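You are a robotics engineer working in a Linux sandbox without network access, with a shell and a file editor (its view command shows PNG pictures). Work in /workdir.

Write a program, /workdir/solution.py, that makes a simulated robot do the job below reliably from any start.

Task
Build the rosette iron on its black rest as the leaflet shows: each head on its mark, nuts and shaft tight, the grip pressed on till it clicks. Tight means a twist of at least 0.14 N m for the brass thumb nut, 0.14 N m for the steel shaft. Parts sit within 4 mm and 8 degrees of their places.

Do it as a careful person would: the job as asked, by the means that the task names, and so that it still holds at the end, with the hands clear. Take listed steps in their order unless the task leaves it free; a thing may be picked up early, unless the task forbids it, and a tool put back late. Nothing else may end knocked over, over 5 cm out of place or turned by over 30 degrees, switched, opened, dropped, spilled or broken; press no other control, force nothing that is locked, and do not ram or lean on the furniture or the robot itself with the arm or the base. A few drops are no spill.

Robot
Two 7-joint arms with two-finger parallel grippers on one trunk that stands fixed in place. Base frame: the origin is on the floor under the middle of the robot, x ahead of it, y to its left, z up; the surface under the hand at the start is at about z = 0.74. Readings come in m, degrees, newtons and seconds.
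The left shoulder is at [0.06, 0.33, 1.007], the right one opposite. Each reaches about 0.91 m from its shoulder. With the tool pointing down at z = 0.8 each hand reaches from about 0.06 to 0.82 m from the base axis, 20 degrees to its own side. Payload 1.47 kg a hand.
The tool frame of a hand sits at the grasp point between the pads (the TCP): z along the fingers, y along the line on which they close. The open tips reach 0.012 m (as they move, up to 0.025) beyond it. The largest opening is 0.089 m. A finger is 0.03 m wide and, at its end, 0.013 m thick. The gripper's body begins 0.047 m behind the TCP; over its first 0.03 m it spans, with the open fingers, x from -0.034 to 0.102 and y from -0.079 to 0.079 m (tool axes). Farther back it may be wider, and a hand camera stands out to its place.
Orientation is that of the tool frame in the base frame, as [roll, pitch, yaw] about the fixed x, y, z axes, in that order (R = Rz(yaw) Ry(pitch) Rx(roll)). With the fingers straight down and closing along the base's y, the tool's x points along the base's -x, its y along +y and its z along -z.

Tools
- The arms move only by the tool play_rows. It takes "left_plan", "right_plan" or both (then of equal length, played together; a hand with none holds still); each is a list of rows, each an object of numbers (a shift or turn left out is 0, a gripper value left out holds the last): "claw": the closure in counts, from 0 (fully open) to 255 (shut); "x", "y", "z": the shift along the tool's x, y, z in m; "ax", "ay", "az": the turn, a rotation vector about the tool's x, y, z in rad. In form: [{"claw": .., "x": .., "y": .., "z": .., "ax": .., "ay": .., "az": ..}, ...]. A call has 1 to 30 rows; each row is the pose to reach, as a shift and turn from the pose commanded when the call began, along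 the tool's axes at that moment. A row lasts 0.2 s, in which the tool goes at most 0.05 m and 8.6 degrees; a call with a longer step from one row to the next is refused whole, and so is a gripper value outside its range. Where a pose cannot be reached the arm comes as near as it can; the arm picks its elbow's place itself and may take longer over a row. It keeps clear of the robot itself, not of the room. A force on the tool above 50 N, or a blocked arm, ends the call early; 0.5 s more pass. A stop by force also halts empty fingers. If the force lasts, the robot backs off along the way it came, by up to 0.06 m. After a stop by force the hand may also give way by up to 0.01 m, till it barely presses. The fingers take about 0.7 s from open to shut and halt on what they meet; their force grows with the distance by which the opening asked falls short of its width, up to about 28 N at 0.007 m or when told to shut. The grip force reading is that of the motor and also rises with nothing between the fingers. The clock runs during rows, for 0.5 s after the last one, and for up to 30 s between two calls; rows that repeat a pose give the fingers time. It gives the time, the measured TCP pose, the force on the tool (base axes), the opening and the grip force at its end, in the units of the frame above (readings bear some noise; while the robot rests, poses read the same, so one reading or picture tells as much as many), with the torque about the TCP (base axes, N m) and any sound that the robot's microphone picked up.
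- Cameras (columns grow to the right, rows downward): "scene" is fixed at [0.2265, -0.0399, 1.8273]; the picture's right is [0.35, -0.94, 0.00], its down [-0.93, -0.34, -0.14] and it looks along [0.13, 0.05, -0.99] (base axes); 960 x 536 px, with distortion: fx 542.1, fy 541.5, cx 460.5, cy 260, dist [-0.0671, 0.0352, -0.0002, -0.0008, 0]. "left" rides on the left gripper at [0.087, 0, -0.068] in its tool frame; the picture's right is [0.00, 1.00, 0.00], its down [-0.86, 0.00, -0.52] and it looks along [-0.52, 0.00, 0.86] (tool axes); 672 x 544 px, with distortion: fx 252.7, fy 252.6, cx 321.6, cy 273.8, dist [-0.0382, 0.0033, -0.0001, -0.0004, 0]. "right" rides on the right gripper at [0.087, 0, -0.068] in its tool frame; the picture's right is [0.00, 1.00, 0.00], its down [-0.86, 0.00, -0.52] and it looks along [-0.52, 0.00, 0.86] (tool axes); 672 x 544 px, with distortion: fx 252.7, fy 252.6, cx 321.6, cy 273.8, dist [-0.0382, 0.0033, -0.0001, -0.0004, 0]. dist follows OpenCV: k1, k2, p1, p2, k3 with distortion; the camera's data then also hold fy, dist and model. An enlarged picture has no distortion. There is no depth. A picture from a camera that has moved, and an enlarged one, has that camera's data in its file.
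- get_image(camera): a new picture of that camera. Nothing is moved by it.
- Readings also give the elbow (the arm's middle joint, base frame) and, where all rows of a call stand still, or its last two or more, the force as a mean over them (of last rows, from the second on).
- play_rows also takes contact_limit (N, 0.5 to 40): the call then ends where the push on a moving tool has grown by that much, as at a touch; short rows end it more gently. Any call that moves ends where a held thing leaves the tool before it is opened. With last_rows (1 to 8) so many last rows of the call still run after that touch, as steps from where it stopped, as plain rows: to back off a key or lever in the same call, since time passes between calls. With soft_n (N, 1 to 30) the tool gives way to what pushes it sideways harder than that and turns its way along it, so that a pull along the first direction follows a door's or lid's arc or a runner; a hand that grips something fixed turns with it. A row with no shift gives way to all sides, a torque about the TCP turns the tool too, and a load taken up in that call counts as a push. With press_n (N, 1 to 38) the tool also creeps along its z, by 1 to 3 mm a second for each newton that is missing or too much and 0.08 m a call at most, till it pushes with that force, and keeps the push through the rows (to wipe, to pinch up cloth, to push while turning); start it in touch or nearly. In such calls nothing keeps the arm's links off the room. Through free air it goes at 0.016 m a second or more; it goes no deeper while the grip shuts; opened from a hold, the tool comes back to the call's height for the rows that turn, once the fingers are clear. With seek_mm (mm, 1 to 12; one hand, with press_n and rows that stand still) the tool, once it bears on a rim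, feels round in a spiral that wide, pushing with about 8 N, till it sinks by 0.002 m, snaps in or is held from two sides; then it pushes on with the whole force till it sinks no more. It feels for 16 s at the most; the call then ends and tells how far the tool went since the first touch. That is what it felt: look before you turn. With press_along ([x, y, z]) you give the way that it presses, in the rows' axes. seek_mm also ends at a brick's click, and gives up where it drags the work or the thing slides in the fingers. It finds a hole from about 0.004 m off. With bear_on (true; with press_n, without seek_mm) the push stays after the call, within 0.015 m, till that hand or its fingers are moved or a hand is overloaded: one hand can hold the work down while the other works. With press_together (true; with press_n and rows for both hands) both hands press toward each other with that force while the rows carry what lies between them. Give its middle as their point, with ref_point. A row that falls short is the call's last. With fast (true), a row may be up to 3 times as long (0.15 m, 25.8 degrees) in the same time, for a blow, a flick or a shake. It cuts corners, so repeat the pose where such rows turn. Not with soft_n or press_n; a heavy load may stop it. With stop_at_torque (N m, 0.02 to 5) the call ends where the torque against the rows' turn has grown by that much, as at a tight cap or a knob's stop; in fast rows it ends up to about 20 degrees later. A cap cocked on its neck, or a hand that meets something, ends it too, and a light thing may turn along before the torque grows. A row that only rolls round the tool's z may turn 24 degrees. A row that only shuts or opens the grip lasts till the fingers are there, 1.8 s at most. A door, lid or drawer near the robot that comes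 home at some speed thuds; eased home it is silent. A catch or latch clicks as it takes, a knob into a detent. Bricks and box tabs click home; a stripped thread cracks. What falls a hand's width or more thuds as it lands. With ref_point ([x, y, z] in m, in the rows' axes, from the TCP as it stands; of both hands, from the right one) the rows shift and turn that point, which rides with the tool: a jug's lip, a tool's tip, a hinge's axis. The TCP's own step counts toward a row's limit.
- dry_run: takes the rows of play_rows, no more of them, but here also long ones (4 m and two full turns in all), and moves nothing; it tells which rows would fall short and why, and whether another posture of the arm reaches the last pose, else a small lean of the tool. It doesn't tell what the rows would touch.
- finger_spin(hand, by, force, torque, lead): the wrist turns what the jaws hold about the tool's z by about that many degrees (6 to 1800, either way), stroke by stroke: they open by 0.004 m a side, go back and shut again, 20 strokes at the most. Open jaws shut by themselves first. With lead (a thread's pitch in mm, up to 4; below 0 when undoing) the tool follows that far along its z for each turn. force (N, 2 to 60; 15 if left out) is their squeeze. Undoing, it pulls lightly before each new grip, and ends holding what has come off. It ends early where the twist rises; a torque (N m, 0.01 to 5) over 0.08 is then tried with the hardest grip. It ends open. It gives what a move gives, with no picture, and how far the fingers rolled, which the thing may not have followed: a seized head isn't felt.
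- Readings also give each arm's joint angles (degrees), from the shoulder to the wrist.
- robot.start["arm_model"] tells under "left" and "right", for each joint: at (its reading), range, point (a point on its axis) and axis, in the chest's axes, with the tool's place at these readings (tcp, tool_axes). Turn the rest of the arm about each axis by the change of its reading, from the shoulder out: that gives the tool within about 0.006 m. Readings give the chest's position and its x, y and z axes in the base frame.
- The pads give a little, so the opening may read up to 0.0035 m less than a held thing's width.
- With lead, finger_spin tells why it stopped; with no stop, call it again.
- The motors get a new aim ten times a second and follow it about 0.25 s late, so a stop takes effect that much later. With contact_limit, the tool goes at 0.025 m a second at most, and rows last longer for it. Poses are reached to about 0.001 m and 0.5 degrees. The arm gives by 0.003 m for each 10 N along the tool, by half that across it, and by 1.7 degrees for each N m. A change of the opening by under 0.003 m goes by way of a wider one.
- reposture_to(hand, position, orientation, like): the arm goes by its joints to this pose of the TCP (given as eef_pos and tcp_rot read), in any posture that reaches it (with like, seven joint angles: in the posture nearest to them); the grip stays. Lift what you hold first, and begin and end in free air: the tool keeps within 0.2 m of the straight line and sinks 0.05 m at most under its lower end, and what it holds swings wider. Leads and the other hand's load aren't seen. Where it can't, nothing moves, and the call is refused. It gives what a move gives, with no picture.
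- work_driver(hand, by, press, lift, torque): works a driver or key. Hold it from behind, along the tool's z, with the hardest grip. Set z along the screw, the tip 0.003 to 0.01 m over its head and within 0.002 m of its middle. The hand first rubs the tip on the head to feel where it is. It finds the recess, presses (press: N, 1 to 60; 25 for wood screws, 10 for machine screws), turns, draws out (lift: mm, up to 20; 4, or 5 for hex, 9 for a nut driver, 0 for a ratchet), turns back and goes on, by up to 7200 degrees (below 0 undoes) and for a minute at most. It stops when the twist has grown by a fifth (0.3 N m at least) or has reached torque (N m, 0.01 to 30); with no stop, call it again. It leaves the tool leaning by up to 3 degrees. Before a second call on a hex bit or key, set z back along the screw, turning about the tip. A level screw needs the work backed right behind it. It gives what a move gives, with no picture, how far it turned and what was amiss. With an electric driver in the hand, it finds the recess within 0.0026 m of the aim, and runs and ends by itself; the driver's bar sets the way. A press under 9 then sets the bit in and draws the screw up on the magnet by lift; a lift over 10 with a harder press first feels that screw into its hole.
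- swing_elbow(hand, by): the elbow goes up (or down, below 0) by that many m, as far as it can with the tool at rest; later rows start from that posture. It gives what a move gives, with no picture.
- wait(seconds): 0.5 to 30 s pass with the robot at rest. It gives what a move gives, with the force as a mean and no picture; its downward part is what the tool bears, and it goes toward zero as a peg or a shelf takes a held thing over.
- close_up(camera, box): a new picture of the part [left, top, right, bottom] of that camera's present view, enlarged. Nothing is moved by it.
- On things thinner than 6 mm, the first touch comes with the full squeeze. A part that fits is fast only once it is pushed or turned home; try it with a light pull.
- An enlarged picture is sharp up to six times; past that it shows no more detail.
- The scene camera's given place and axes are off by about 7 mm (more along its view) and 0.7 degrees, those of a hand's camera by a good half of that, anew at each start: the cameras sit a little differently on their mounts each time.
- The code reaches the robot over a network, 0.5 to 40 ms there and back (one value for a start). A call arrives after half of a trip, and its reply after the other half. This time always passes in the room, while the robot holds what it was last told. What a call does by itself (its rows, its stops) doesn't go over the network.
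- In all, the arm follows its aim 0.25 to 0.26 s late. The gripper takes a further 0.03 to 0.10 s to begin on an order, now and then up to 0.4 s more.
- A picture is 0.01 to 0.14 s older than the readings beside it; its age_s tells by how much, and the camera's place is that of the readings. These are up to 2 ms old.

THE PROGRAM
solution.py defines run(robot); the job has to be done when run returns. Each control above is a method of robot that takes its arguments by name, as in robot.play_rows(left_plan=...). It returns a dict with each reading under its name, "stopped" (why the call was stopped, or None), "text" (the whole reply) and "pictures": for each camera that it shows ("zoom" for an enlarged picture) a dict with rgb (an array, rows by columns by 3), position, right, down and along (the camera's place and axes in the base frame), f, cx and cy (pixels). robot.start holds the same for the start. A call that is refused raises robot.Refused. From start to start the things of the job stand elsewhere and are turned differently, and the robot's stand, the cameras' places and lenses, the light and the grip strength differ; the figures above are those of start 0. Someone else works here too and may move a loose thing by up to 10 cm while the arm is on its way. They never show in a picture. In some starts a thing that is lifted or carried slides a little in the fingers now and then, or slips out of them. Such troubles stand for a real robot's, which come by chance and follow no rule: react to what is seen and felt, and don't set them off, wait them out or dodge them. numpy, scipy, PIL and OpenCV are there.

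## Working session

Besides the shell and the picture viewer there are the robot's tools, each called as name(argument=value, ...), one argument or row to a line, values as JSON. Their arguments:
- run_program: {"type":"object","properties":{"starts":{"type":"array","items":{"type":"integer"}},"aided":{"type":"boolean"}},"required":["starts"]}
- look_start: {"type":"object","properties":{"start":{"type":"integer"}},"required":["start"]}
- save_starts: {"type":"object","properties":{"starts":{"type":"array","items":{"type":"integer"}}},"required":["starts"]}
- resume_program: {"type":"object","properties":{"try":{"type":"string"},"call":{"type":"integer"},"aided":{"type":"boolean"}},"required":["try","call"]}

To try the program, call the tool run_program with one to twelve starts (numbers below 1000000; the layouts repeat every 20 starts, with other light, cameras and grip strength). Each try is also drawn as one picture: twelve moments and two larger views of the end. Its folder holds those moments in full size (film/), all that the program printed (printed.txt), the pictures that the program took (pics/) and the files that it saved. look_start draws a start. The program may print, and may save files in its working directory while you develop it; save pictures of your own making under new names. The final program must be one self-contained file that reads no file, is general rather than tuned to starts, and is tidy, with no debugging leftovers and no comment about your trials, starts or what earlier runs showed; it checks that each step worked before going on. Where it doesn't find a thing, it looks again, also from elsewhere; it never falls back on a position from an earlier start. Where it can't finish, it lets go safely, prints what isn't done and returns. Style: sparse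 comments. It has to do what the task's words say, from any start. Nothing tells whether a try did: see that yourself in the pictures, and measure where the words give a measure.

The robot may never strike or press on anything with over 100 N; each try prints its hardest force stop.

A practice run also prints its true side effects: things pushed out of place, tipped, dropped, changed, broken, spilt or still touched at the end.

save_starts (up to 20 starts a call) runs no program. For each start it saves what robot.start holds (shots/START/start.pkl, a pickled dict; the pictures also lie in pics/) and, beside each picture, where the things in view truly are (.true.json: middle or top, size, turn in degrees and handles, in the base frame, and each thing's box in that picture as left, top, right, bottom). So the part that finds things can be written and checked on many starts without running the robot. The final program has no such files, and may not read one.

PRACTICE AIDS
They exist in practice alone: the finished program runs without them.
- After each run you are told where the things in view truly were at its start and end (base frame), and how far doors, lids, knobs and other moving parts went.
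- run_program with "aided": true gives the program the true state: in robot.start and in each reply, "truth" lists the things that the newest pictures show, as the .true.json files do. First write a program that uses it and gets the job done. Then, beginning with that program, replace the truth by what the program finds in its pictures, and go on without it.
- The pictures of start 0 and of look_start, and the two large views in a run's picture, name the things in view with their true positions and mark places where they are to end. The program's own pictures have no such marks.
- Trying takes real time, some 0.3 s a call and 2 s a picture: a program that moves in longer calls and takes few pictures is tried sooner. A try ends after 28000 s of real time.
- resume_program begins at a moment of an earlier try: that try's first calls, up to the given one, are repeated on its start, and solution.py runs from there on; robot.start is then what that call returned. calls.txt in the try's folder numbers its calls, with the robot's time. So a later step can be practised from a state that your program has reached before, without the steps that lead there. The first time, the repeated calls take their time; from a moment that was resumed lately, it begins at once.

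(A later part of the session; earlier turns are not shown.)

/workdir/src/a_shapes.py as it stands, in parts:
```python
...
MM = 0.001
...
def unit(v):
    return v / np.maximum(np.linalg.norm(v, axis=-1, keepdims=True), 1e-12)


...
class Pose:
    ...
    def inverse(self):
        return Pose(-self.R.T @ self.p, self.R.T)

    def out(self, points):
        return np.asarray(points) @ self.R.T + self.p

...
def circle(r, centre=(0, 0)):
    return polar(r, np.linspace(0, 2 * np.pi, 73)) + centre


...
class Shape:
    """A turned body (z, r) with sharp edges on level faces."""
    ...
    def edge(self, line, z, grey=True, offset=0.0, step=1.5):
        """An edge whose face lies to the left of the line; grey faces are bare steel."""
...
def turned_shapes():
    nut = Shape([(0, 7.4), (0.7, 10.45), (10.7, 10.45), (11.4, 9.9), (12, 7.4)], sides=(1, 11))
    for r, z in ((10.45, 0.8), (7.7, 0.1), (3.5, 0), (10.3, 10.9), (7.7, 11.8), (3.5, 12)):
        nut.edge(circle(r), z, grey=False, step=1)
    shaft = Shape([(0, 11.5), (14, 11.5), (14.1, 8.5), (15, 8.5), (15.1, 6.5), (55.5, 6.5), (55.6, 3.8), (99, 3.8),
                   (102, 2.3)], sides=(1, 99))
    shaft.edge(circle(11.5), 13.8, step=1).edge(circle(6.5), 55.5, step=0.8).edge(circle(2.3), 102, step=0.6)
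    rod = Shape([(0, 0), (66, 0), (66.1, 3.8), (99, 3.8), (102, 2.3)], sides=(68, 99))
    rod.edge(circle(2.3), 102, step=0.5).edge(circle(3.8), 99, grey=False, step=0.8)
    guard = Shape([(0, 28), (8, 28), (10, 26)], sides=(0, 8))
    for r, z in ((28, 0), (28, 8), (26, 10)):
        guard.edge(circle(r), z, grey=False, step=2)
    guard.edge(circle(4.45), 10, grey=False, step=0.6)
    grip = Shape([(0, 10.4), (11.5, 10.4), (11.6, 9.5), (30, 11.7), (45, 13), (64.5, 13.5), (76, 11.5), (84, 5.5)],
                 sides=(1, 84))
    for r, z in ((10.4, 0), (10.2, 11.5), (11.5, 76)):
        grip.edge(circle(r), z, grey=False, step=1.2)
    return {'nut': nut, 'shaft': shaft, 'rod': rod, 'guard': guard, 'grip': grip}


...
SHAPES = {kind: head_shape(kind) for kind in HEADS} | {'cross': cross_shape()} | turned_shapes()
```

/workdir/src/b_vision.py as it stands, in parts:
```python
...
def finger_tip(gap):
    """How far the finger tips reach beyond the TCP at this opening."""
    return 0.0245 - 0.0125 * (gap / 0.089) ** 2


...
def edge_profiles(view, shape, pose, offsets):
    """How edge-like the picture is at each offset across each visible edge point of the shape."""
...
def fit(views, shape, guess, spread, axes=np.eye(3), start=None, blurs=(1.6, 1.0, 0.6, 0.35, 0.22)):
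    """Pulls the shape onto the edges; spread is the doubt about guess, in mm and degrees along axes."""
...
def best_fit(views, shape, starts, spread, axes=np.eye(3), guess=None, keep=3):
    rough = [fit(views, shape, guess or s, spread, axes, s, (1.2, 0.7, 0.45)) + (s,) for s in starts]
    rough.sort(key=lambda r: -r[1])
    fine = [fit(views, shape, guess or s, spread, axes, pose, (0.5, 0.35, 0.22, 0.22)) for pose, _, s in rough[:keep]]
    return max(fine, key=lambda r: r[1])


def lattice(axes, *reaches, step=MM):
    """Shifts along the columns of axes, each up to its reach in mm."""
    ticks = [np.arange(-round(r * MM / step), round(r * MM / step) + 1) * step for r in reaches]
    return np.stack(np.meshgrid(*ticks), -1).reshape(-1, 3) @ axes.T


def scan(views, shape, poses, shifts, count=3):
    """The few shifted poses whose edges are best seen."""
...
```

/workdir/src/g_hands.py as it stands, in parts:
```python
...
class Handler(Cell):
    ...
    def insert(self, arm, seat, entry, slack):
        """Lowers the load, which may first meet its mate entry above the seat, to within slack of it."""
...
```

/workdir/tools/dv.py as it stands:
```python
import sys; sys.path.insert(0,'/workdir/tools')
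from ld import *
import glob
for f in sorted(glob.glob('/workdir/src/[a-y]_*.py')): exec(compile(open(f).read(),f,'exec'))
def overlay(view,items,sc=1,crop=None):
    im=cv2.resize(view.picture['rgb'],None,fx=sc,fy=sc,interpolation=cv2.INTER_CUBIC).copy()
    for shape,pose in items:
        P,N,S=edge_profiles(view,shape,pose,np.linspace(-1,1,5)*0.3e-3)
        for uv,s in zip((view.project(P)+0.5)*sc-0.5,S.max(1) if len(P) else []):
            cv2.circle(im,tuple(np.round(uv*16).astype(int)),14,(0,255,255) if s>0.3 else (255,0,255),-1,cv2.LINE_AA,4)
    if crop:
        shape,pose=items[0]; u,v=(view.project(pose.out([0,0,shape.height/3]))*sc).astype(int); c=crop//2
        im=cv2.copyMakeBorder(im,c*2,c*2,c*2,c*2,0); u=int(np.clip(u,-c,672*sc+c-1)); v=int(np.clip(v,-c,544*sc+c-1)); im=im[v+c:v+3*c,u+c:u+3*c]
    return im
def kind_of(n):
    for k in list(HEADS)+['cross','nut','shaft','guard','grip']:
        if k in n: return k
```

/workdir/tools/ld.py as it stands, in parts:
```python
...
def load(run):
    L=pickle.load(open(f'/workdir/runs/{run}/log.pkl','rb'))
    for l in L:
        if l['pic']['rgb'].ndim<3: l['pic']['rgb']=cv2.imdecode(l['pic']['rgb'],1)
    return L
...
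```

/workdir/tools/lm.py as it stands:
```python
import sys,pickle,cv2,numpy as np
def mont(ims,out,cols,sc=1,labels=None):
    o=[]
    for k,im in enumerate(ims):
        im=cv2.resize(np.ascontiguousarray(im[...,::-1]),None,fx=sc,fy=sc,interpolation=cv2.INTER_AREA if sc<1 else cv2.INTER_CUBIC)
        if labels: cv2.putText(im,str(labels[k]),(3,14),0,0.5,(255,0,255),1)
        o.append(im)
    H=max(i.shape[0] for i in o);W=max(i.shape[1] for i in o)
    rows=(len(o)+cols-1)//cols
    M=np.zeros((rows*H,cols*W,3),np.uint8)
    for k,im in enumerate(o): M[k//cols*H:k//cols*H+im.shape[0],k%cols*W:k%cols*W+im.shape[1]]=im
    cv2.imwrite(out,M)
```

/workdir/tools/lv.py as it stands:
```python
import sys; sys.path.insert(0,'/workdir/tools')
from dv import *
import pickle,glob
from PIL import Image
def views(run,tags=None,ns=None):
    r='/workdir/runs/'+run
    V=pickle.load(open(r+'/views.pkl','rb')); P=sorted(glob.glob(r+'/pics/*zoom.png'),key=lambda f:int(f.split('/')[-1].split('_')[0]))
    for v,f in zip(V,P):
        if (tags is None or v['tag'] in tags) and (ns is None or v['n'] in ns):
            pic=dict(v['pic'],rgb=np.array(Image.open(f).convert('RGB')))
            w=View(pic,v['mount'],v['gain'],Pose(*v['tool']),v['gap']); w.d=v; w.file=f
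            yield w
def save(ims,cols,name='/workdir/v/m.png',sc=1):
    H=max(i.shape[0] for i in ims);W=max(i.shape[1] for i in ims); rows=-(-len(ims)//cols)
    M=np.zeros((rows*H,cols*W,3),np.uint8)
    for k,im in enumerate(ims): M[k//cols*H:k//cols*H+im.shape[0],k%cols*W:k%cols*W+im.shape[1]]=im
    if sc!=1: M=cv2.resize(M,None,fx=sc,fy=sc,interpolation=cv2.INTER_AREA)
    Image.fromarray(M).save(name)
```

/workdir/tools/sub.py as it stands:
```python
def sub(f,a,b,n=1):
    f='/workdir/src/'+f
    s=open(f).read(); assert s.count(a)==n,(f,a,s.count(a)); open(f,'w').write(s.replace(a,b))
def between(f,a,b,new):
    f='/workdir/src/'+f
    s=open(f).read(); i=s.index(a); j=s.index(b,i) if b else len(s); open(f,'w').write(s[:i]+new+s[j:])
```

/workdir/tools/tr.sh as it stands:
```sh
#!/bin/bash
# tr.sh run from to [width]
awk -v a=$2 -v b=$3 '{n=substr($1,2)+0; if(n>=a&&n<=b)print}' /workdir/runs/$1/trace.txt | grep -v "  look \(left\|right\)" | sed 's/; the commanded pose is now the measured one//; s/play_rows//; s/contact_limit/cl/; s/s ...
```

View /workdir/v/m.png

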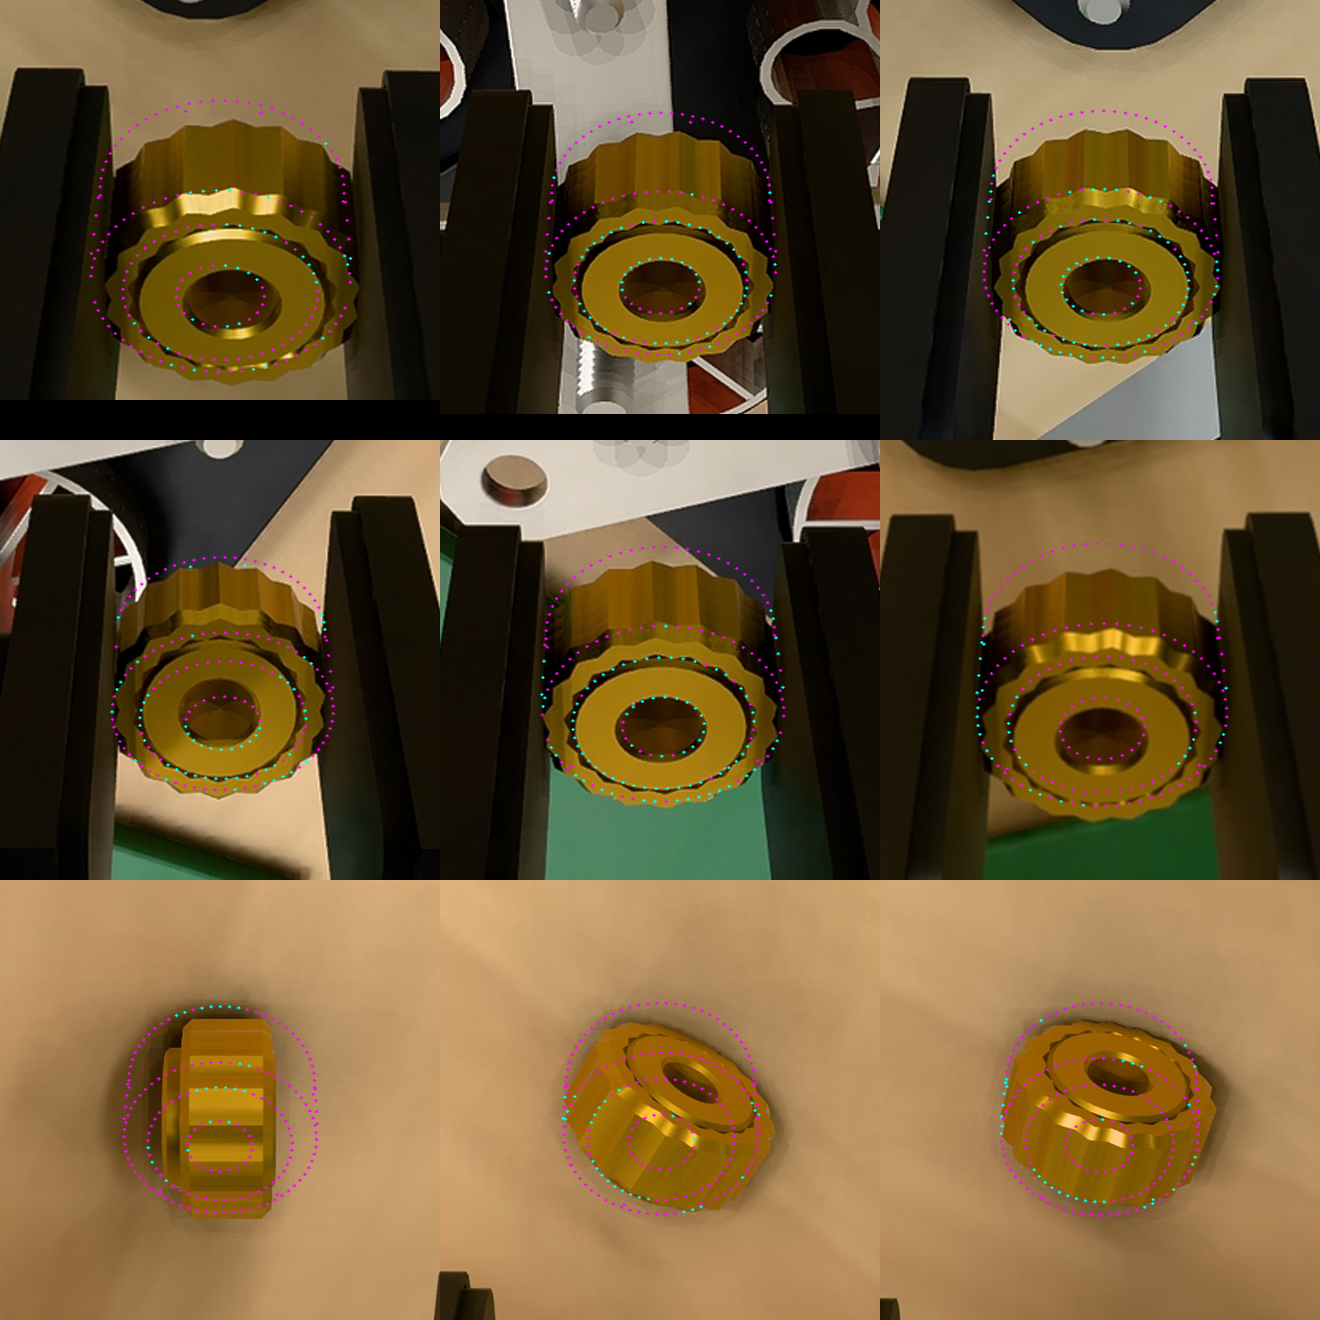

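```bash
cd /workdir; python3 - <<'E'
import sys; sys.path.insert(0,'tools')
from sub import *
between('a_shapes.py',"    nut = Shape([(0, 7.4)","    shaft = Shape(","""    nut = Shape([(0, 7), (0.7, 7.7), (2.3, 7.7), (2.4, 9.4), (3.2, 10.2), (11.2, 10.2), (12, 9.4)], sides=(1, 11))
    for r, z in ((3.5, 0), (7, 0), (7.7, 2.3), (10.2, 3.2), (10.2, 11.2), (9.4, 12), (7.4, 12), (3.5, 12)):
        nut.edge(circle(r), z, grey=False, step=0.5 if r < 4 else 1)
""")
sub('b_vision.py',"    return 0.0245 - 0.0125 * (gap / 0.089) ** 2","    return np.sqrt(0.05715 ** 2 - (gap / 2 - 0.0076) ** 2) - 0.03195")
E
cat > /tmp/n1.py <<'E'
import sys; sys.path.insert(0,'/workdir/tools')
from lv import *
ims=[]; S=SHAPES['nut']
for r in ['013_start21','013_start29','013_start34','013_start23']:
    k=0
    for v in views(r,['present']):
        if v.d['load'][0]!='nut': continue
        g=v.tool*Pose(*v.d['load'][1:])
        g2=Pose(v.tool.out([0,0,v.d['load'][1][2]]),g.R)
        p,s=best_fit([v],S,[g,g2],(1.5,0.8,0.8,0.3,0.3,2),v.tool.R)
        h=v.tool.inverse()*p
        print(r,v.d['n'],np.round(h.p*1e3,2),np.round(np.array(v.d['load'][1])*1e3,2),round(h.tilt,1),round(s,2))
        k+=1
        if k<3: ims.append(overlay(v,[(S,p)],1,440))
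for v in views('013_start23',['pick']):
    T=[t for t in v.d['truth'] if 'nut' in t['name']]
    print(v.d['n'],[(t['centre'],t['tilt']) for t in T])
save(ims,3)
E
python3 /tmp/n1.py
```

```text
013_start21 147 [ 2.81  0.54 24.44] [ 0.56  0.   26.  ] 179.8 0.35
013_start21 240 [ 1.78  0.38 25.43] [ 0.07  0.   26.57] 180.0 0.34
013_start21 280 [ 1.66  0.37 24.68] [-0.05  0.   26.98] 179.8 0.38
013_start29 145 [ 1.65  0.97 25.52] [-0.19  0.   27.57] 179.8 0.34
013_start29 229 [ 1.25  0.19 25.05] [ 0.21  0.   26.37] 179.9 0.35
013_start29 251 [ 0.48  0.19 25.51] [-0.87  0.   27.27] 179.8 0.36
013_start29 273 [ 4.42  0.84 24.59] [ 2.43  0.   26.34] 180.0 0.34
013_start29 308 [ 2.47  0.94 26.16] [ 1.23  0.   28.65] 179.7 0.34
013_start29 399 [-0.07  0.21 26.81] [-1.14  0.   27.54] 179.9 0.38
013_start34 146 [ 0.88 -0.08 24.8 ] [ 0.26  0.   26.5 ] 180.0 0.38
013_start34 262 [ 1.25 -0.53 24.96] [-0.73  0.   27.29] 179.9 0.36
013_start34 301 [ 0.27 -0.67 24.53] [-1.2   0.   26.61] 179.8 0.34
013_start34 390 [ 3.82 -0.58 25.46] [ 3.31  0.   26.36] 179.8 0.31
013_start23 153 [ 1.38 -0.33 26.38] [ 0.04  0.   26.97] 179.7 0.3
013_start23 244 [ 2.39 -0.35 24.86] [ 0.24  0.   26.29] 179.8 0.38
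013_start23 278 [ 1.56 -0.31 25.39] [ 0.06  0.   26.12] 179.9 0.37
013_start23 366 [-0.9  -0.22 26.46] [-0.83  0.   26.21] 179.9 0.24
62 [([0.372, 0.023, 0.75], 90), ([0.429, -0.183, 0.754], 0), ([0.551, -0.185, 0.754], 0), ([0.667, -0.176, 0.746], 0)]
76 [([0.372, 0.023, 0.75], 90), ([0.429, -0.183, 0.754], 0), ([0.551, -0.185, 0.754], 0), ([0.667, -0.176, 0.746], 0)]
90 [([0.372, 0.023, 0.75], 90), ([0.429, -0.183, 0.754], 0), ([0.551, -0.185, 0.754], 0), ([0.667, -0.176, 0.746], 0)]
104 [([0.372, 0.023, 0.75], 90), ([0.429, -0.183, 0.754], 0), ([0.551, -0.185, 0.754], 0), ([0.667, -0.176, 0.746], 0)]
121 [([0.372, 0.023, 0.75], 90), ([0.429, -0.183, 0.754], 0), ([0.551, -0.185, 0.754], 0), ([0.667, -0.176, 0.746], 0)]
136 [([0.372, 0.023, 0.75], 90), ([0.429, -0.183, 0.754], 0), ([0.551, -0.185, 0.754], 0), ([0.667, -0.176, 0.746], 0)]
148 [([0.375, -0.014, 0.754], 180), ([0.429, -0.183, 0.754], 0), ([0.551, -0.185, 0.754], 0), ([0.667, -0.176, 0.746], 0)]
239 [([0.375, -0.014, 0.754], 180), ([0.429, -0.183, 0.754], 0), ([0.551, -0.185, 0.754], 0), ([0.423, 0.148, 0.763], 90)]
273 [([0.375, -0.014, 0.754], 180), ([0.412, 0.181, 0.755], 0), ([0.551, -0.185, 0.754], 0), ([0.446, 0.137, 0.755], 180)]
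361 [([0.375, -0.014, 0.754], 180), ([0.412, 0.181, 0.755], 0), ([0.41, 0.179, 0.767], 0), ([0.446, 0.137, 0.755], 180)]
```

View /workdir/v/m.png

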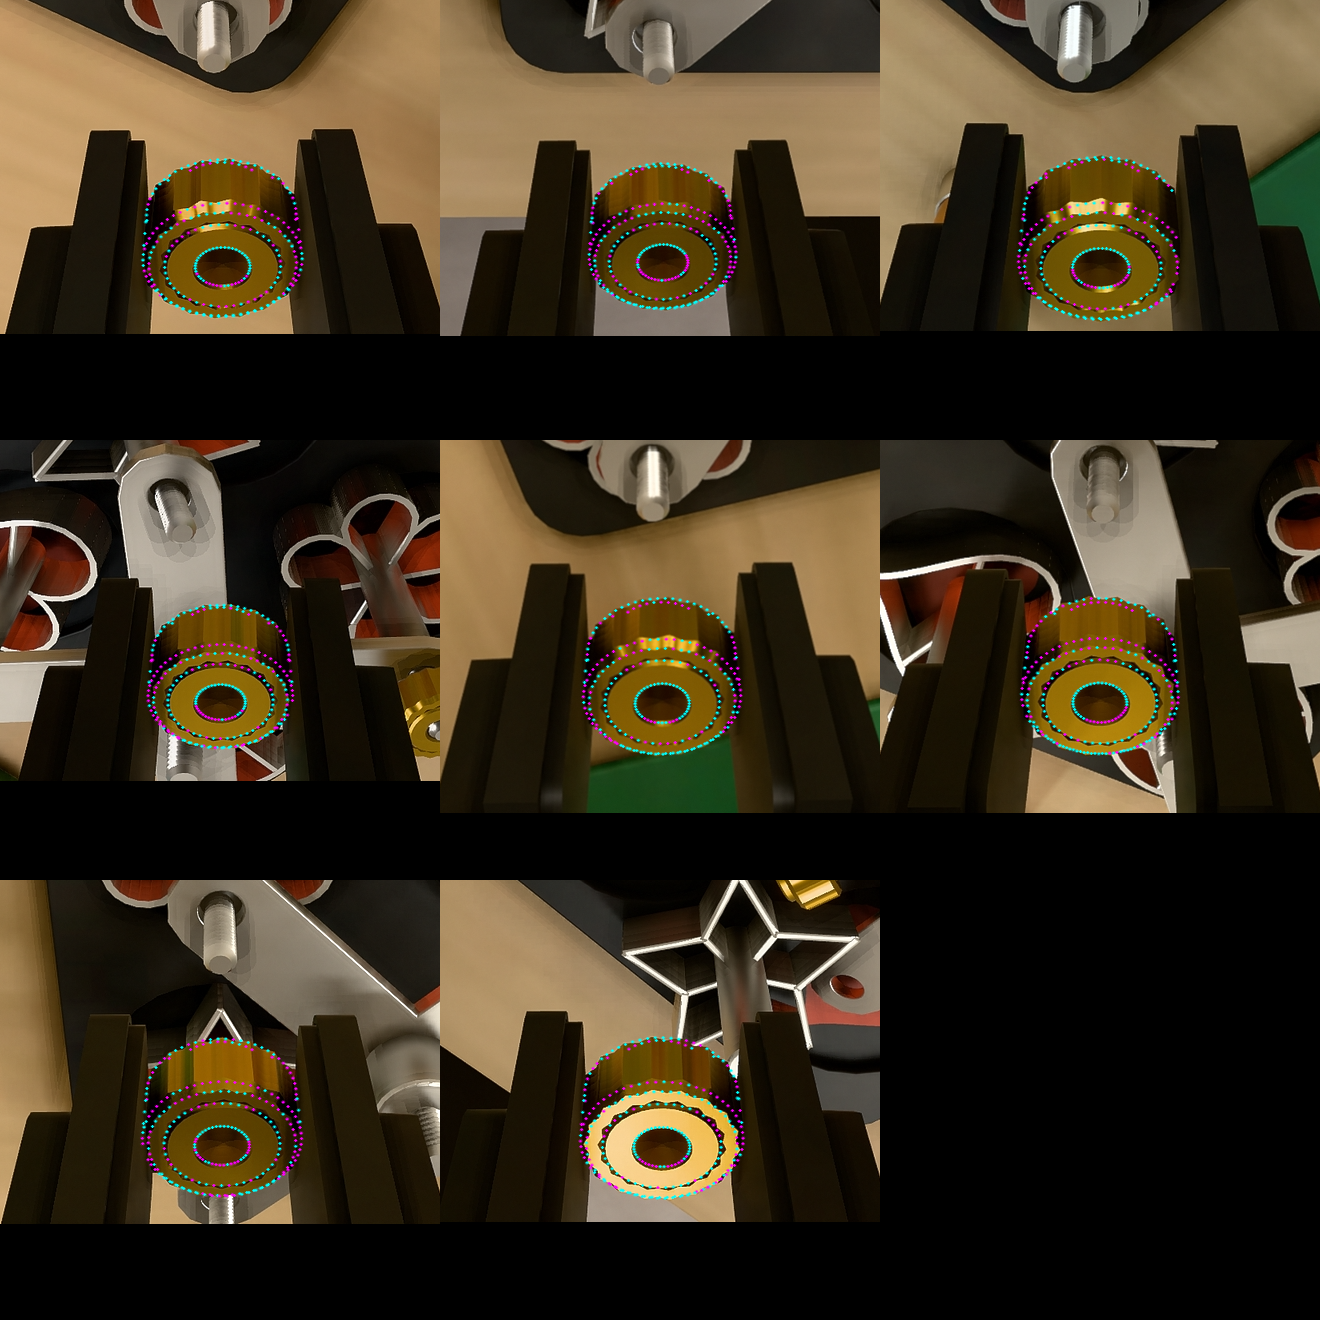

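```bash
cd /workdir; cat > /tmp/n2.py <<'E'
import sys; sys.path.insert(0,'/workdir/tools')
from lv import *
S=SHAPES['nut']
offs=np.linspace(-1.2,1.2,25)*MM
acc={}
E=[(3.5,12),(7.2,12),(9.4,12),(10.2,11.2),(10.2,3.2)]
def one(r,z):
    s=Shape(S.profile/MM); return s.edge(circle(r),z,grey=False,step=0.4)
top=Shape(S.profile/MM).edge(circle(3.5),12,False,step=.3).edge(circle(7.1),12,False,step=.5)
for r in ['013_start21','013_start29','013_start34','013_start23','012_start22']:
    for v in views(r,['pick']):
        c=v.tool.out([0,0,0.06])
        T=[t for t in v.d['truth'] if 'nut' in t['name'] and t['tilt']==0 and np.hypot(*(c[:2]-t['centre'][:2]))<0.012]
        if not T: continue
        t=T[0]; g=Pose([*t['centre'][:2],t['foot_top_z'][0]-(0.0007 if v.d['hand']=='left' else 0)])
        p,s=best_fit([v],S,scan([v],S,[g],lattice(np.eye(3),3,3,0)),(2,2,0.01,0.01,0.01,1))
        p2,s2=fit([v],S,p,(3,3,3,0.01,0.01,1),blurs=(0.5,0.35,0.22,0.22))
        print(r,v.d['n'],v.d['hand'],np.round((p.p-g.p)*1e3,1),round(s,2),np.round((p2.p-g.p)*1e3,1),round(s2,2))
        for e in E:
            P,N,sup=edge_profiles(v,one(*e),p,offs)
            out=((P-p.p)[:,:2]*N[:,:2]).sum(1)>0
            sup=np.where(out[:,None],sup,sup[:,::-1])
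            radial=unit((P-p.p)*[1,1,0]); way=unit((v.eye.p-p.p)*[1,1,0]); cs=radial@way
            for nm,m in (('near',cs>0.6),('side',abs(cs)<0.5),('far',cs<-0.6)):
                if m.any(): acc.setdefault((e,nm),[]).append(sup[m].mean(0))
print(' '*24,' '.join(f'{o*1e3:4.1f}' for o in offs))
for k,a in acc.items(): print(f'{str(k):24}',' '.join(f'{x*100:4.0f}' for x in np.mean(a,0)))
E
python3 /tmp/n2.py
```

```text
013_start21 141 left [0.2 0.5 0. ] 0.33 [ 2.6 -0.7  3.6] 0.38
013_start21 235 right [-0.1  0.2  0. ] 0.37 [ 1.3 -2.1  3.3] 0.43
013_start21 275 right [0.8 0.4 0. ] 0.43 [3.1 1.8 4.2] 0.48
013_start29 139 left [-0.2  1.1  0. ] 0.41 [1.6 2.9 3.4] 0.47
013_start29 217 right [0.5 0.8 0. ] 0.43 [0.2 3.5 4.4] 0.5
013_start29 224 right [0.1 0.2 0. ] 0.43 [0.1 3.1 3.8] 0.47
013_start29 245 right [0.7 0.7 0. ] 0.32 [3.2 0.7 5.8] 0.44
013_start29 268 left [0.1 0.6 0. ] 0.33 [ 1.7 -1.3  3.7] 0.38
013_start29 302 left [-0.3  0.4  0. ] 0.28 [ 2.3 -0.6  4.1] 0.35
013_start29 394 right [0.1 0.3 0. ] 0.4 [-1.2  3.1  4.7] 0.46
013_start34 140 left [ 0.5 -0.7  0. ] 0.3 [ 3.3 -0.2  4.8] 0.39
013_start34 257 right [ 0.5 -0.6  0. ] 0.46 [2.  1.  3.6] 0.51
013_start34 296 right [0.5 0.1 0. ] 0.43 [3.1 1.5 3.4] 0.51
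013_start34 385 right [-0.1 -1.3  0. ] 0.28 [ 1.1 -3.3  4.4] 0.34
013_start23 148 right [ 0.  -0.2  0. ] 0.31 [-2.  -2.2  4.6] 0.37
013_start23 239 right [ 0.4 -0.5  0. ] 0.41 [3.2 0.3 3.3] 0.49
013_start23 273 right [ 0.  -0.5  0. ] 0.36 [-1.2 -1.8  3.4] 0.41
012_start22 124 left [0.3 1.4 0. ] 0.46 [0.9 3.7 3.5] 0.51
012_start22 147 left [-0.   0.1  0. ] 0.32 [ 0.  -2.3  4. ] 0.37
012_start22 172 right [0.4 0.1 0. ] 0.36 [ 1.4 -2.4  3.9] 0.44
                         -1.2 -1.1 -1.0 -0.9 -0.8 -0.7 -0.6 -0.5 -0.4 -0.3 -0.2 -0.1  0.0  0.1  0.2  0.3  0.4  0.5  0.6  0.7  0.8  0.9  1.0  1.1  1.2
((3.5, 12), 'near')         1    1    1    2    2    1    1    1    1    5   20   47   53   29    8    1    0    0    0    0    0    0    0    0    0
((3.5, 12), 'side')         3    3    4    6    6    5    3    2    1    5   16   23   19   20   24   24   20   15    8    3    1    0    0    0    0
((3.5, 12), 'far')          0    0    0    0    0    0    0    0    0    1   11   35   38   13    2    1    5   20   45   42   14    2    0    0    0
((7.2, 12), 'near')         0    0    0    0    0    0    1   13   41   44   21    6    2    5   17   25   16   12   17   19   11    3    1    0    0
((7.2, 12), 'side')         0    0    0    0    0    0    0    0    2    6   15   24   31   33   28   20   13    9   12   17   21   19   11    4    1
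((7.2, 12), 'far')          0    0    0    0    0    0    0    0    0    0    0    0    2    9   29   45   25    7    8   20   25   19    9    3    0
((9.4, 12), 'near')        17    9    2    0    0    0    0    0    0    1    5   13   17   18   17   14    7    2    0    0    0    0    1    5   11
((9.4, 12), 'side')        14    7    2    0    0    0    0    0    0    0    1    3    7   11   12   11   10    9    6    6    8   11   12   12   12
((9.4, 12), 'far')         14   19   22   17    8    2    0    0    0    0    0    1    4   11   19   23   24   22   17   12    9    7    4    3    2
((10.2, 11.2), 'near')     12   16   17   18   15    9    3    1    0    0    0    0    3   10   14   14   14   13   10    4    1    0    0    0    0
((10.2, 11.2), 'side')      0    1    2    4    6    7    8    9    9    8    6    5    6    8   11   12   13   16   17   15   11    7    5    4    4
((10.2, 11.2), 'far')      15   12    7    4    1    0    0    0    0    2    5   10   17   22   25   23   19   14    9    5    3    1    1    2    2
((10.2, 3.2), 'near')       0    0    0    0    0    0    0    0    0    1    5   13   19   19   19   17   14    8    5    5    8   11   13   14   14
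((10.2, 3.2), 'side')       2    2    2    2    2    3    3    3    4    4    4    4    7   10   12   12   12   13   16   19   19   16   12   10    8
```

```bash
cd /workdir; python3 - <<'E'
import sys; sys.path.insert(0,'tools')
from sub import *
between('a_shapes.py',"    nut = Shape([(0, 7), ","    shaft = Shape(","""    nut = Shape([(0, 7.3), (0.7, 8), (2.3, 8), (2.4, 9.8), (3.2, 10.6), (11.2, 10.6), (12, 9.8)], sides=(1, 11))
    for r, z in ((3.8, 0), (7.3, 0), (8, 2.3), (10.6, 3.2), (10.6, 11.2), (9.8, 12), (7.3, 12), (3.8, 12)):
        nut.edge(circle(r), z, grey=False, step=0.5 if r < 8 else 1)
""")
E
sed -i 's/^E=.*/E=[(3.8,12),(7.3,12),(9.8,12),(10.6,11.2),(10.6,3.2)]/' /tmp/n2.py; python3 /tmp/n2.py; python3 /tmp/n1.py | head -17
```

```text
013_start21 141 left [0.  0.6 0. ] 0.4 [0.2 0.5 0.3] 0.4
013_start21 235 right [-0.2  0.3  0. ] 0.42 [-0.1  0.2  0.2] 0.42
013_start21 275 right [0.6 0.2 0. ] 0.58 [0.7 0.2 0.2] 0.58
013_start29 139 left [-0.3  0.8 -0. ] 0.55 [-0.4  0.8 -0.2] 0.54
013_start29 217 right [ 0.3  0.6 -0. ] 0.59 [ 0.3  0.5 -0.2] 0.59
013_start29 224 right [-0.1 -0.1 -0. ] 0.55 [-0.1 -0.2 -0.2] 0.55
013_start29 245 right [0.5 0.8 0. ] 0.43 [1.1 0.7 1.3] 0.42
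013_start29 268 left [-0.   0.8  0. ] 0.4 [0.1 0.6 0.2] 0.4
013_start29 302 left [-0.4  0.6  0. ] 0.36 [0.2 0.3 0.9] 0.36
013_start29 394 right [0.3 0.1 0. ] 0.55 [0.2 0.3 0.2] 0.55
013_start34 140 left [ 0.3 -0.5  0. ] 0.39 [ 1.  -0.5  1.2] 0.41
013_start34 257 right [ 0.2 -0.8 -0. ] 0.58 [ 0.1 -0.9 -0.3] 0.57
013_start34 296 right [ 0.2 -0.  -0. ] 0.57 [ 0.  -0.1 -0.3] 0.57
013_start34 385 right [-0.1 -1.1  0. ] 0.36 [ 0.1 -1.5  0.8] 0.37
013_start23 148 right [0.1 0.1 0. ] 0.38 [-0.3 -0.4  1. ] 0.39
013_start23 239 right [ 0.2 -0.5 -0. ] 0.54 [ 0.  -0.6 -0.2] 0.53
013_start23 273 right [ 0.1 -0.3  0. ] 0.4 [ 0.1 -0.4  0.2] 0.4
012_start22 124 left [ 0.3  1.2 -0. ] 0.59 [ 0.2  0.9 -0.6] 0.59
012_start22 147 left [-0.1  0.2  0. ] 0.39 [-0.1 -0.   0.4] 0.39
012_start22 172 right [0.4 0.4 0. ] 0.43 [0.5 0.1 0.4] 0.43
                         -1.2 -1.1 -1.0 -0.9 -0.8 -0.7 -0.6 -0.5 -0.4 -0.3 -0.2 -0.1  0.0  0.1  0.2  0.3  0.4  0.5  0.6  0.7  0.8  0.9  1.0  1.1  1.2
((3.8, 12), 'near')         1    1    2    2    2    1    1    1    5   14   34   58   42   11    1    0    0    0    0    0    0    0    0    0    0
((3.8, 12), 'side')         7    7    5    2    1    2    8   22   20    9    7   19   38   38   17    3    0    0    0    0    0    0    0    0    0
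((3.8, 12), 'far')          0    0    0    0    0    2   17   38   30    9    1    1    9   33   49   30    8    1    0    0    0    0    0    0    0
((7.3, 12), 'near')         0    0    0    0    0    0    0    2   11   37   48   24    5    2    7   20   22   13   12   18   20   11    2    0    0
((7.3, 12), 'side')         0    0    0    0    0    0    0    0    1    7   28   51   41   18   11   12   11   14   17   20   20   12    3    0    0
((7.3, 12), 'far')          0    0    0    0    0    0    0    0    0    0    3   19   44   35   12    6   15   24   23   13    5    1    0    0    0
((9.8, 12), 'near')         4    1    0    0    0    0    0    1    3   10   16   17   17   16   11    4    1    0    0    0    1    4    9   13   14
((9.8, 12), 'side')         0    0    0    0    0    0    0    2    7   12   12   11   11   10    7    7    8   10   12   12   12   11   10    8    7
((9.8, 12), 'far')          2    0    0    0    0    0    1    4   11   18   22   24   22   17   13   10    7    4    2    2    2    2    2    2    2
((10.6, 11.2), 'near')     17   17   16   12    6    1    0    0    0    0    3    8   13   14   13   13   11    6    1    0    0    0    0    0    0
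((10.6, 11.2), 'side')      5    8    9   11   11    9    7    4    4    8   12   13   14   16   16   13    9    7    6    5    4    3    3    2    2
((10.6, 11.2), 'far')       1    0    0    0    2    6   10   16   22   25   23   19   15   11    6    2    1    1    2    2    2    2    2    2    2
((10.6, 3.2), 'near')       0    0    0    0    0    0    0    1    3   11   18   19   18   18   16   10    6    5    7   10   12   13   13   14   13
((10.6, 3.2), 'side')       3    3    4    4    4    4    3    3    4    7    9   10   11   15   21   24   20   15   11   10    8    7    5    4    3
013_start21 147 [ 0.93  0.56 26.03] [ 0.56  0.   26.  ] 179.8 0.36
013_start21 240 [ 0.13  0.46 26.9 ] [ 0.07  0.   26.57] 179.7 0.36
013_start21 280 [ 0.01  0.49 26.11] [-0.05  0.   26.98] 179.8 0.44
013_start29 145 [ 0.06  0.94 26.79] [-0.19  0.   27.57] 179.8 0.36
013_start29 229 [-0.36  0.15 26.44] [ 0.21  0.   26.37] 179.6 0.41
013_start29 251 [-1.17  0.15 26.93] [-0.87  0.   27.27] 179.8 0.39
013_start29 273 [ 2.86  0.92 25.93] [ 2.43  0.   26.34] 179.7 0.36
013_start29 308 [ 0.98  1.03 27.4 ] [ 1.23  0.   28.65] 179.9 0.37
013_start29 399 [-1.69  0.17 28.22] [-1.14  0.   27.54] 179.7 0.44
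013_start34 146 [-1.03 -0.06 26.58] [ 0.26  0.   26.5 ] 179.7 0.39
013_start34 262 [-0.44 -0.56 26.56] [-0.73  0.   27.29] 179.8 0.44
013_start34 301 [-1.47 -0.71 26.12] [-1.2   0.   26.61] 179.8 0.4
013_start34 390 [ 2.43 -0.6  26.72] [ 3.31  0.   26.36] 179.8 0.33
013_start23 153 [-0.03 -0.26 27.59] [ 0.04  0.   26.97] 179.9 0.3
013_start23 244 [ 0.39 -0.28 26.55] [ 0.24  0.   26.29] 179.8 0.43
013_start23 278 [-0.16 -0.32 26.83] [ 0.06  0.   26.12] 179.8 0.39
013_start23 366 [-1.16 -0.29 26.29] [-0.83  0.   26.21] 179.9 0.26
```

```bash
cd /workdir; grep -h CAL runs/013_*/trace.txt | cut -c1-150; python3 - <<'E'
import pickle,numpy as np
s=pickle.load(open('shots/1/start.pkl','rb'))
m=s['arm_model']['left']
for k in m: print(k,np.round(m[k],3).tolist())
print(s['arm_model']['right']['range'], s['arm_model']['right']['axis'])
E
cat tools/ld.py; tools/tr.sh 013_start34 146 175 230
```

```text
[17 29] CAL [-2.84 -2.9  -2.11] [0.39 0.17 0.17] [500.1 140.7 749.2] yaw 0.0 tilt 0.0 rms 0.063
[46 78] CAL [-1.74 -0.79  6.56] [0.22 0.04 0.35] [499.8 140.6 748.4] yaw 0.0 tilt 0.0 rms 0.089
[17 29] CAL [-1.89  1.09 -6.29] [0.01 0.43 0.04] [450.3  -9.4 749.3] yaw -0.1 tilt 0.0 rms 0.088
[44 77] CAL [-1.94  0.74  4.96] [-0.09 -0.03 -0.05] [449.8  -9.  748.7] yaw 0.1 tilt 0.0 rms 0.093
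[17 26] CAL [-1.55 -0.85  5.6 ] [ 0.   -0.24 -0.12] [449.6 139.7 749.2] yaw 0.1 tilt 0.0 rms 0.103
[44 73] CAL [2.36 4.52 1.3 ] [-0.12  0.05  0.49] [450.2 139.6 747.9] yaw 0.0 tilt 0.0 rms 0.096
[17 27] CAL [-4.18  0.77 -4.42] [-0.2   0.17 -0.33] [400.3 -10.3 749.4] yaw 0.1 tilt 0.0 rms 0.057
[44 74] CAL [ 0.29 -1.04 -8.24] [ 0.06 -0.47 -0.01] [400.4  -9.9 748.6] yaw -0.1 tilt 0.0 rms 0.077
[17 29] CAL [ 0.1  -3.19 -7.26] [ 0.06  0.5  -0.03] [500.3  90.5 749.1] yaw 0.0 tilt 0.0 rms 0.104
[44 76] CAL [ 0.65 -1.77  6.55] [-0.17 -0.58 -0.44] [499.9  90.9 748.5] yaw 0.0 tilt 0.0 rms 0.095
[17 29] CAL [ 1.51 -1.87  6.79] [-0.37 -0.19  0.17] [400.1 -59.5 749.4] yaw -0.0 tilt 0.0 rms 0.085
[44 75] CAL [ 0.56 -2.81  5.85] [ 0.12 -0.17  0.05] [399.5 -59.6 748.3] yaw -0.1 tilt 0.0 rms 0.127
[17 28] CAL [ 2.85  2.83 -1.23] [0.32 0.13 0.39] [499.7  89.7 748.7] yaw 0.0 tilt 0.0 rms 0.061
[44 76] CAL [-1.09  4.02  3.56] [-0.03  0.63  0.28] [500.2  89.7 748.2] yaw 0.0 tilt 0.0 rms 0.075
[17 29] CAL [-2.03 -2.62 -3.97] [-0.1   0.21  0.24] [399.7  90.5 748.5] yaw -0.1 tilt 0.0 rms 0.083
[44 78] CAL [-0.93 -3.04  0.31] [0.54 0.03 0.06] [399.4  90.3 748.1] yaw -0.0 tilt 0.0 rms 0.056
at [36.38, -23.98, -15.33, 120.13, -6.21, 83.12, -156.91]
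range [[-175.0, 175.0], [-116.0, 118.0], [-175.0, 175.0], [-3.0, 181.0], [-175.0, 175.0], [-95.0, 178.0], [-175.0, 175.0]]
point [[0.06, 0.33, 0.0], [0.06, 0.33, 0.0], [-0.036, 0.401, 0.268], [0.01, 0.384, 0.288], [0.334, 0.255, 0.324], [0.334, 0.255, 0.324], [0.404, 0.226, 0.227]]
axis [[0.0, 0.0, -1.0], [0.593, 0.805, 0.0], [0.327, -0.241, -0.914], [0.378, 0.92, -0.108], [-0.913, 0.389, 0.12], [0.392, 0.92, -0.0], [0.0, 0.0, 1.0]]
import sys,pickle,cv2,numpy as np
sys.path.insert(0,'/workdir/tools')
from lm import mont
np.set_printoptions(precision=3,suppress=True,linewidth=200)
def load(run):
    L=pickle.load(open(f'/workdir/runs/{run}/log.pkl','rb'))
    for l in L:
        if l['pic']['rgb'].ndim<3: l['pic']['rgb']=cv2.imdecode(l['pic']['rgb'],1)
    return L
import json
def truth0(n):
    T={}
    for c in ('scene','left','right'):
        j=json.load(open(f'/workdir/shots/{n%20}/pics/000_{c}.true.json'))
        j=j if isinstance(j,list) else [v for v in j.values() if isinstance(v,list)][0]
        for t in j: T[t['name'] if 'nut' not in t['name'] else 'nut%.2f%.2f'%tuple(t['centre'][:2])]=t
    return T
[146 264] prior [ 0.3 0. 26.5] yaw -135.1 tilt 179.9
[146 264] hold nut [-0.7 -0. 26.1] yaw -135.1 tilt 179.0 score 0.30 ERR [-0.1 -0.2 -0.6] tyaw -0.0 ttilt 0
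[146 264] locate flower [540. 129.3 748.5] yaw 60.1 tilt 0.1 score 0.35 ERR [ 0. -0.7 -0.5] tyaw -0.1 ttilt 0
[146 264] insert at [540. 129.3 798.5] yaw 45.0 tilt 0.0
[147 265] l 3 [540.1 129.2 845.1] [179.9, -1.0, -90.1] F [-0.6, -0.2, -0.3] Mz -0.03 gap 0.0215 q [-14, 23, 39, 115, -17, 48, -56] 
[148 268] l 11 {'cl': 3} [540. 129. 830.4] [-180.0, -1.0, -90.2] F [-0.6, 1.2, -0.1] Mz -0.02 gap 0.0215 q [-13, 24, 38, 115, -19, 46, -55] stop 9 : TOUCH got
[148 268] inserted off [-0. -0. 5.9] yaw -0.1 tilt 0.0
[149 269] l 1 [540. 129. 830.4] [-180.0, -1.0, -90.2] F [0.5, -0.1, 0.0] Mz 0.02 gap 0.0292 q [-13, 24, 38, 115, -19, 46, -55] 
[150 270] l 2 [540. 129.3 830.9] [179.9, 0.0, -90.2] F [-0.4, 0.8, 0.7] Mz 0.02 gap 0.0292 q [-12, 24, 37, 115, -20, 47, -54] 
[151 270] PEEK variant 0 start [('flowehea', [0.54, 0.129, 0.782], 150.0, 0), ('steelcro', [0.5, 0.088, 0.81], 180.0, 0), ('thumbnut', [0.54, 0.129, 0.811], 145.0, 0), ('ironres', [0.5, 0.09, 0.746], -90.0, 0)]
[152 272] l 8 [540. 129.5 830.9] [-180.0, 0.2, 97.6] F [-0.6, 0.5, -0.2] Mz 0.02 gap 0.0292 q [18, 20, 5, 116, -2, 45, 122] 
[153 273] l 2 [539.9 129.3 830.7] [180.0, 0.1, 97.3] F [0.4, -0.1, 0.4] Mz 0.04 gap 0.0292 q [18, 20, 5, 116, -2, 45, 122] 
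[154 277] l 11 {'stop_at_torque': 0.08, 'press_n': 3} [539.8 129. 829.2] [-179.9, 0.1, -142.9] F [0.1, 0.4, 2.6] Mz 0.06 gap 0.0212 q [-16, 26, 42, 115, -23, 48, -104] 
[155 278] l 1 [539.7 129. 827.8] [-179.9, 0.1, -142.4] F [-0.2, 0.3, -0.5] Mz -0.03 gap 0.0294 q [-16, 26, 42, 115, -23, 47, -104] 
[156 278] PEEK 0 [('flowehea', [0.54, 0.129, 0.782], 149.0, 0), ('steelcro', [0.5, 0.088, 0.81], 180.0, 0), ('thumbnut', [0.54, 0.129, 0.81], -95.0, 0), ('ironres', [0.5, 0.09, 0.746], -90.0, 0)]
[157 280] l 11 [540. 128.9 827.7] [-180.0, 0.3, 97.6] F [0.0, 0.4, 0.0] Mz 0.01 gap 0.0294 q [22, 20, 1, 116, 0, 44, 120] 
[158 281] l 2 [540.2 129.1 827.7] [179.9, 0.3, 97.4] F [0.1, 0.4, -0.1] Mz 0.01 gap 0.0294 q [22, 20, 1, 116, 0, 44, 120] 
[159 285] l 11 {'stop_at_torque': 0.08, 'press_n': 3} [540.4 129.1 827.1] [-180.0, 0.0, -142.9] F [-0.2, 0.1, 3.2] Mz 0.0 gap 0.0212 q [-12, 25, 38, 115, -21, 47, -106] 
[160 286] l 1 [539.9 129.6 825.4] [180.0, 0.0, -142.4] F [-0.3, -1.5, 0.0] Mz -0.02 gap 0.0291 q [-12, 25, 38, 115, -21, 47, -105] 
[161 286] PEEK 1 [('flowehea', [0.54, 0.129, 0.782], 148.0, 0), ('steelcro', [0.5, 0.088, 0.81], 179.0, 0), ('thumbnut', [0.54, 0.129, 0.81], 25.0, 0), ('ironres', [0.5, 0.09, 0.746], -90.0, 0)]
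[162 289] l 10 [539.2 128.3 826. ] [179.9, -0.1, 97.7] F [-0.6, -0.6, 0.0] Mz 0.02 gap 0.0291 q [25, 20, -2, 116, 1, 44, 120] 
[163 290] l 2 [539.6 129. 826.3] [179.8, -0.1, 97.5] F [0.4, -0.4, -0.6] Mz -0.01 gap 0.0291 q [25, 20, -2, 116, 1, 44, 120] 
[164 294] l 11 {'stop_at_torque': 0.08, 'press_n': 3} [540.1 128.6 825.5] [180.0, 0.2, -143.1] F [0.7, 0.2, 3.3] Mz 0.04 gap 0.0206 q [-10, 24, 35, 115, -19, 46, -107] 
[165 294] l 1 [539.7 128.7 824.2] [-180.0, 0.2, -142.6] F [-0.6, -0.5, -0.4] Mz -0.01 gap 0.0294 q [-10, 24, 35, 115, -19, 46, -106] 
[166 294] PEEK 2 [('flowehea', [0.54, 0.129, 0.782], 147.0, 0), ('steelcro', [0.5, 0.088, 0.81], 179.0, 0), ('thumbnut', [0.54, 0.129, 0.809], 145.0, 0), ('ironres', [0.5, 0.09, 0.746], -90.0, 0)]
[167 297] l 10 [540. 129.3 824.2] [-179.9, 0.3, 97.5] F [-0.4, 0.2, -0.5] Mz -0.06 gap 0.0294 q [27, 20, -5, 116, 3, 44, 118] 
[168 298] l 2 [539.7 128.8 824.3] [-179.9, 0.2, 97.2] F [-0.4, -0.3, -0.4] Mz 0.0 gap 0.0294 q [27, 20, -5, 116, 3, 44, 118] 
[169 302] l 11 {'stop_at_torque': 0.08, 'press_n': 3} [540.9 129.2 824.3] [179.8, 0.0, -19.1] F [1.2, -0.5, 0.9] Mz 0.0 gap 0.021 q [10, 21, 13, 116, -6, 44, 8] stop 7 : the torque grew by the amount asked
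[170 302] PEEK 3 snug [('flowehea', [0.541, 0.129, 0.782], 143.0, 0), ('steelcro', [0.499, 0.09, 0.81], 179.0, 0), ('thumbnut', [0.541, 0.129, 0.809], 26.0, 0), ('ironres', [0.5, 0.09, 0.746], -90.0, 0)]
[171 303] l 1 [540.8 129.2 824.1] [179.8, 0.0, -19.1] F [-0.2, 0.2, 0.4] Mz -0.01 gap 0.0289 q [10, 21, 13, 116, -6, 44, 8] 
[172 304] l 2 [539.3 128.8 825.2] [179.8, 0.0, -19.1] F [0.5, 0.1, 0.5] Mz 0.04 gap 0.0289 q [10, 21, 13, 116, -6, 44, 8] 
[173 309] l 21 {'stop_at_torque': 0.12, 'press_n': 3} [540.5 129. 825. ] [180.0, 0.1, -99.3] F [1.2, 1.4, 2.3] Mz 0.02 gap 0.0209 q [-2, 22, 26, 115, -14, 45, -67] 
[174 309] PEEK 3 tight 0.12 [('flowehea', [0.54, 0.129, 0.782], 143.0, 1), ('steelcro', [0.499, 0.089, 0.81], 179.0, 0), ('thumbnut', [0.54, 0.128, 0.809], -55.0, 1), ('ironres', [0.5, 0.09, 0.746], -90.0, 0)]
[175 310] l 1 [539.6 128.8 823.9] [179.9, 0.1, -99.3] F [-0.7, 0.5, 0.7] Mz 0.04 gap 0.0289 q [-2, 22, 26, 115, -14, 45, -67] Traceback (most recent call last):
  File "<stdin>", line 4, in <module>
    return _wrapfunc(a, 'round', decimals=decimals, out=out)
    return _wrapit(obj, method, *args, **kwds)
    result = getattr(arr, method)(*args, **kwds)
numpy._core._exceptions._UFuncOutputCastingError: Cannot cast ufunc 'multiply' output from dtype('float64') to dtype('bool') with casting rule 'same_kind'
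```

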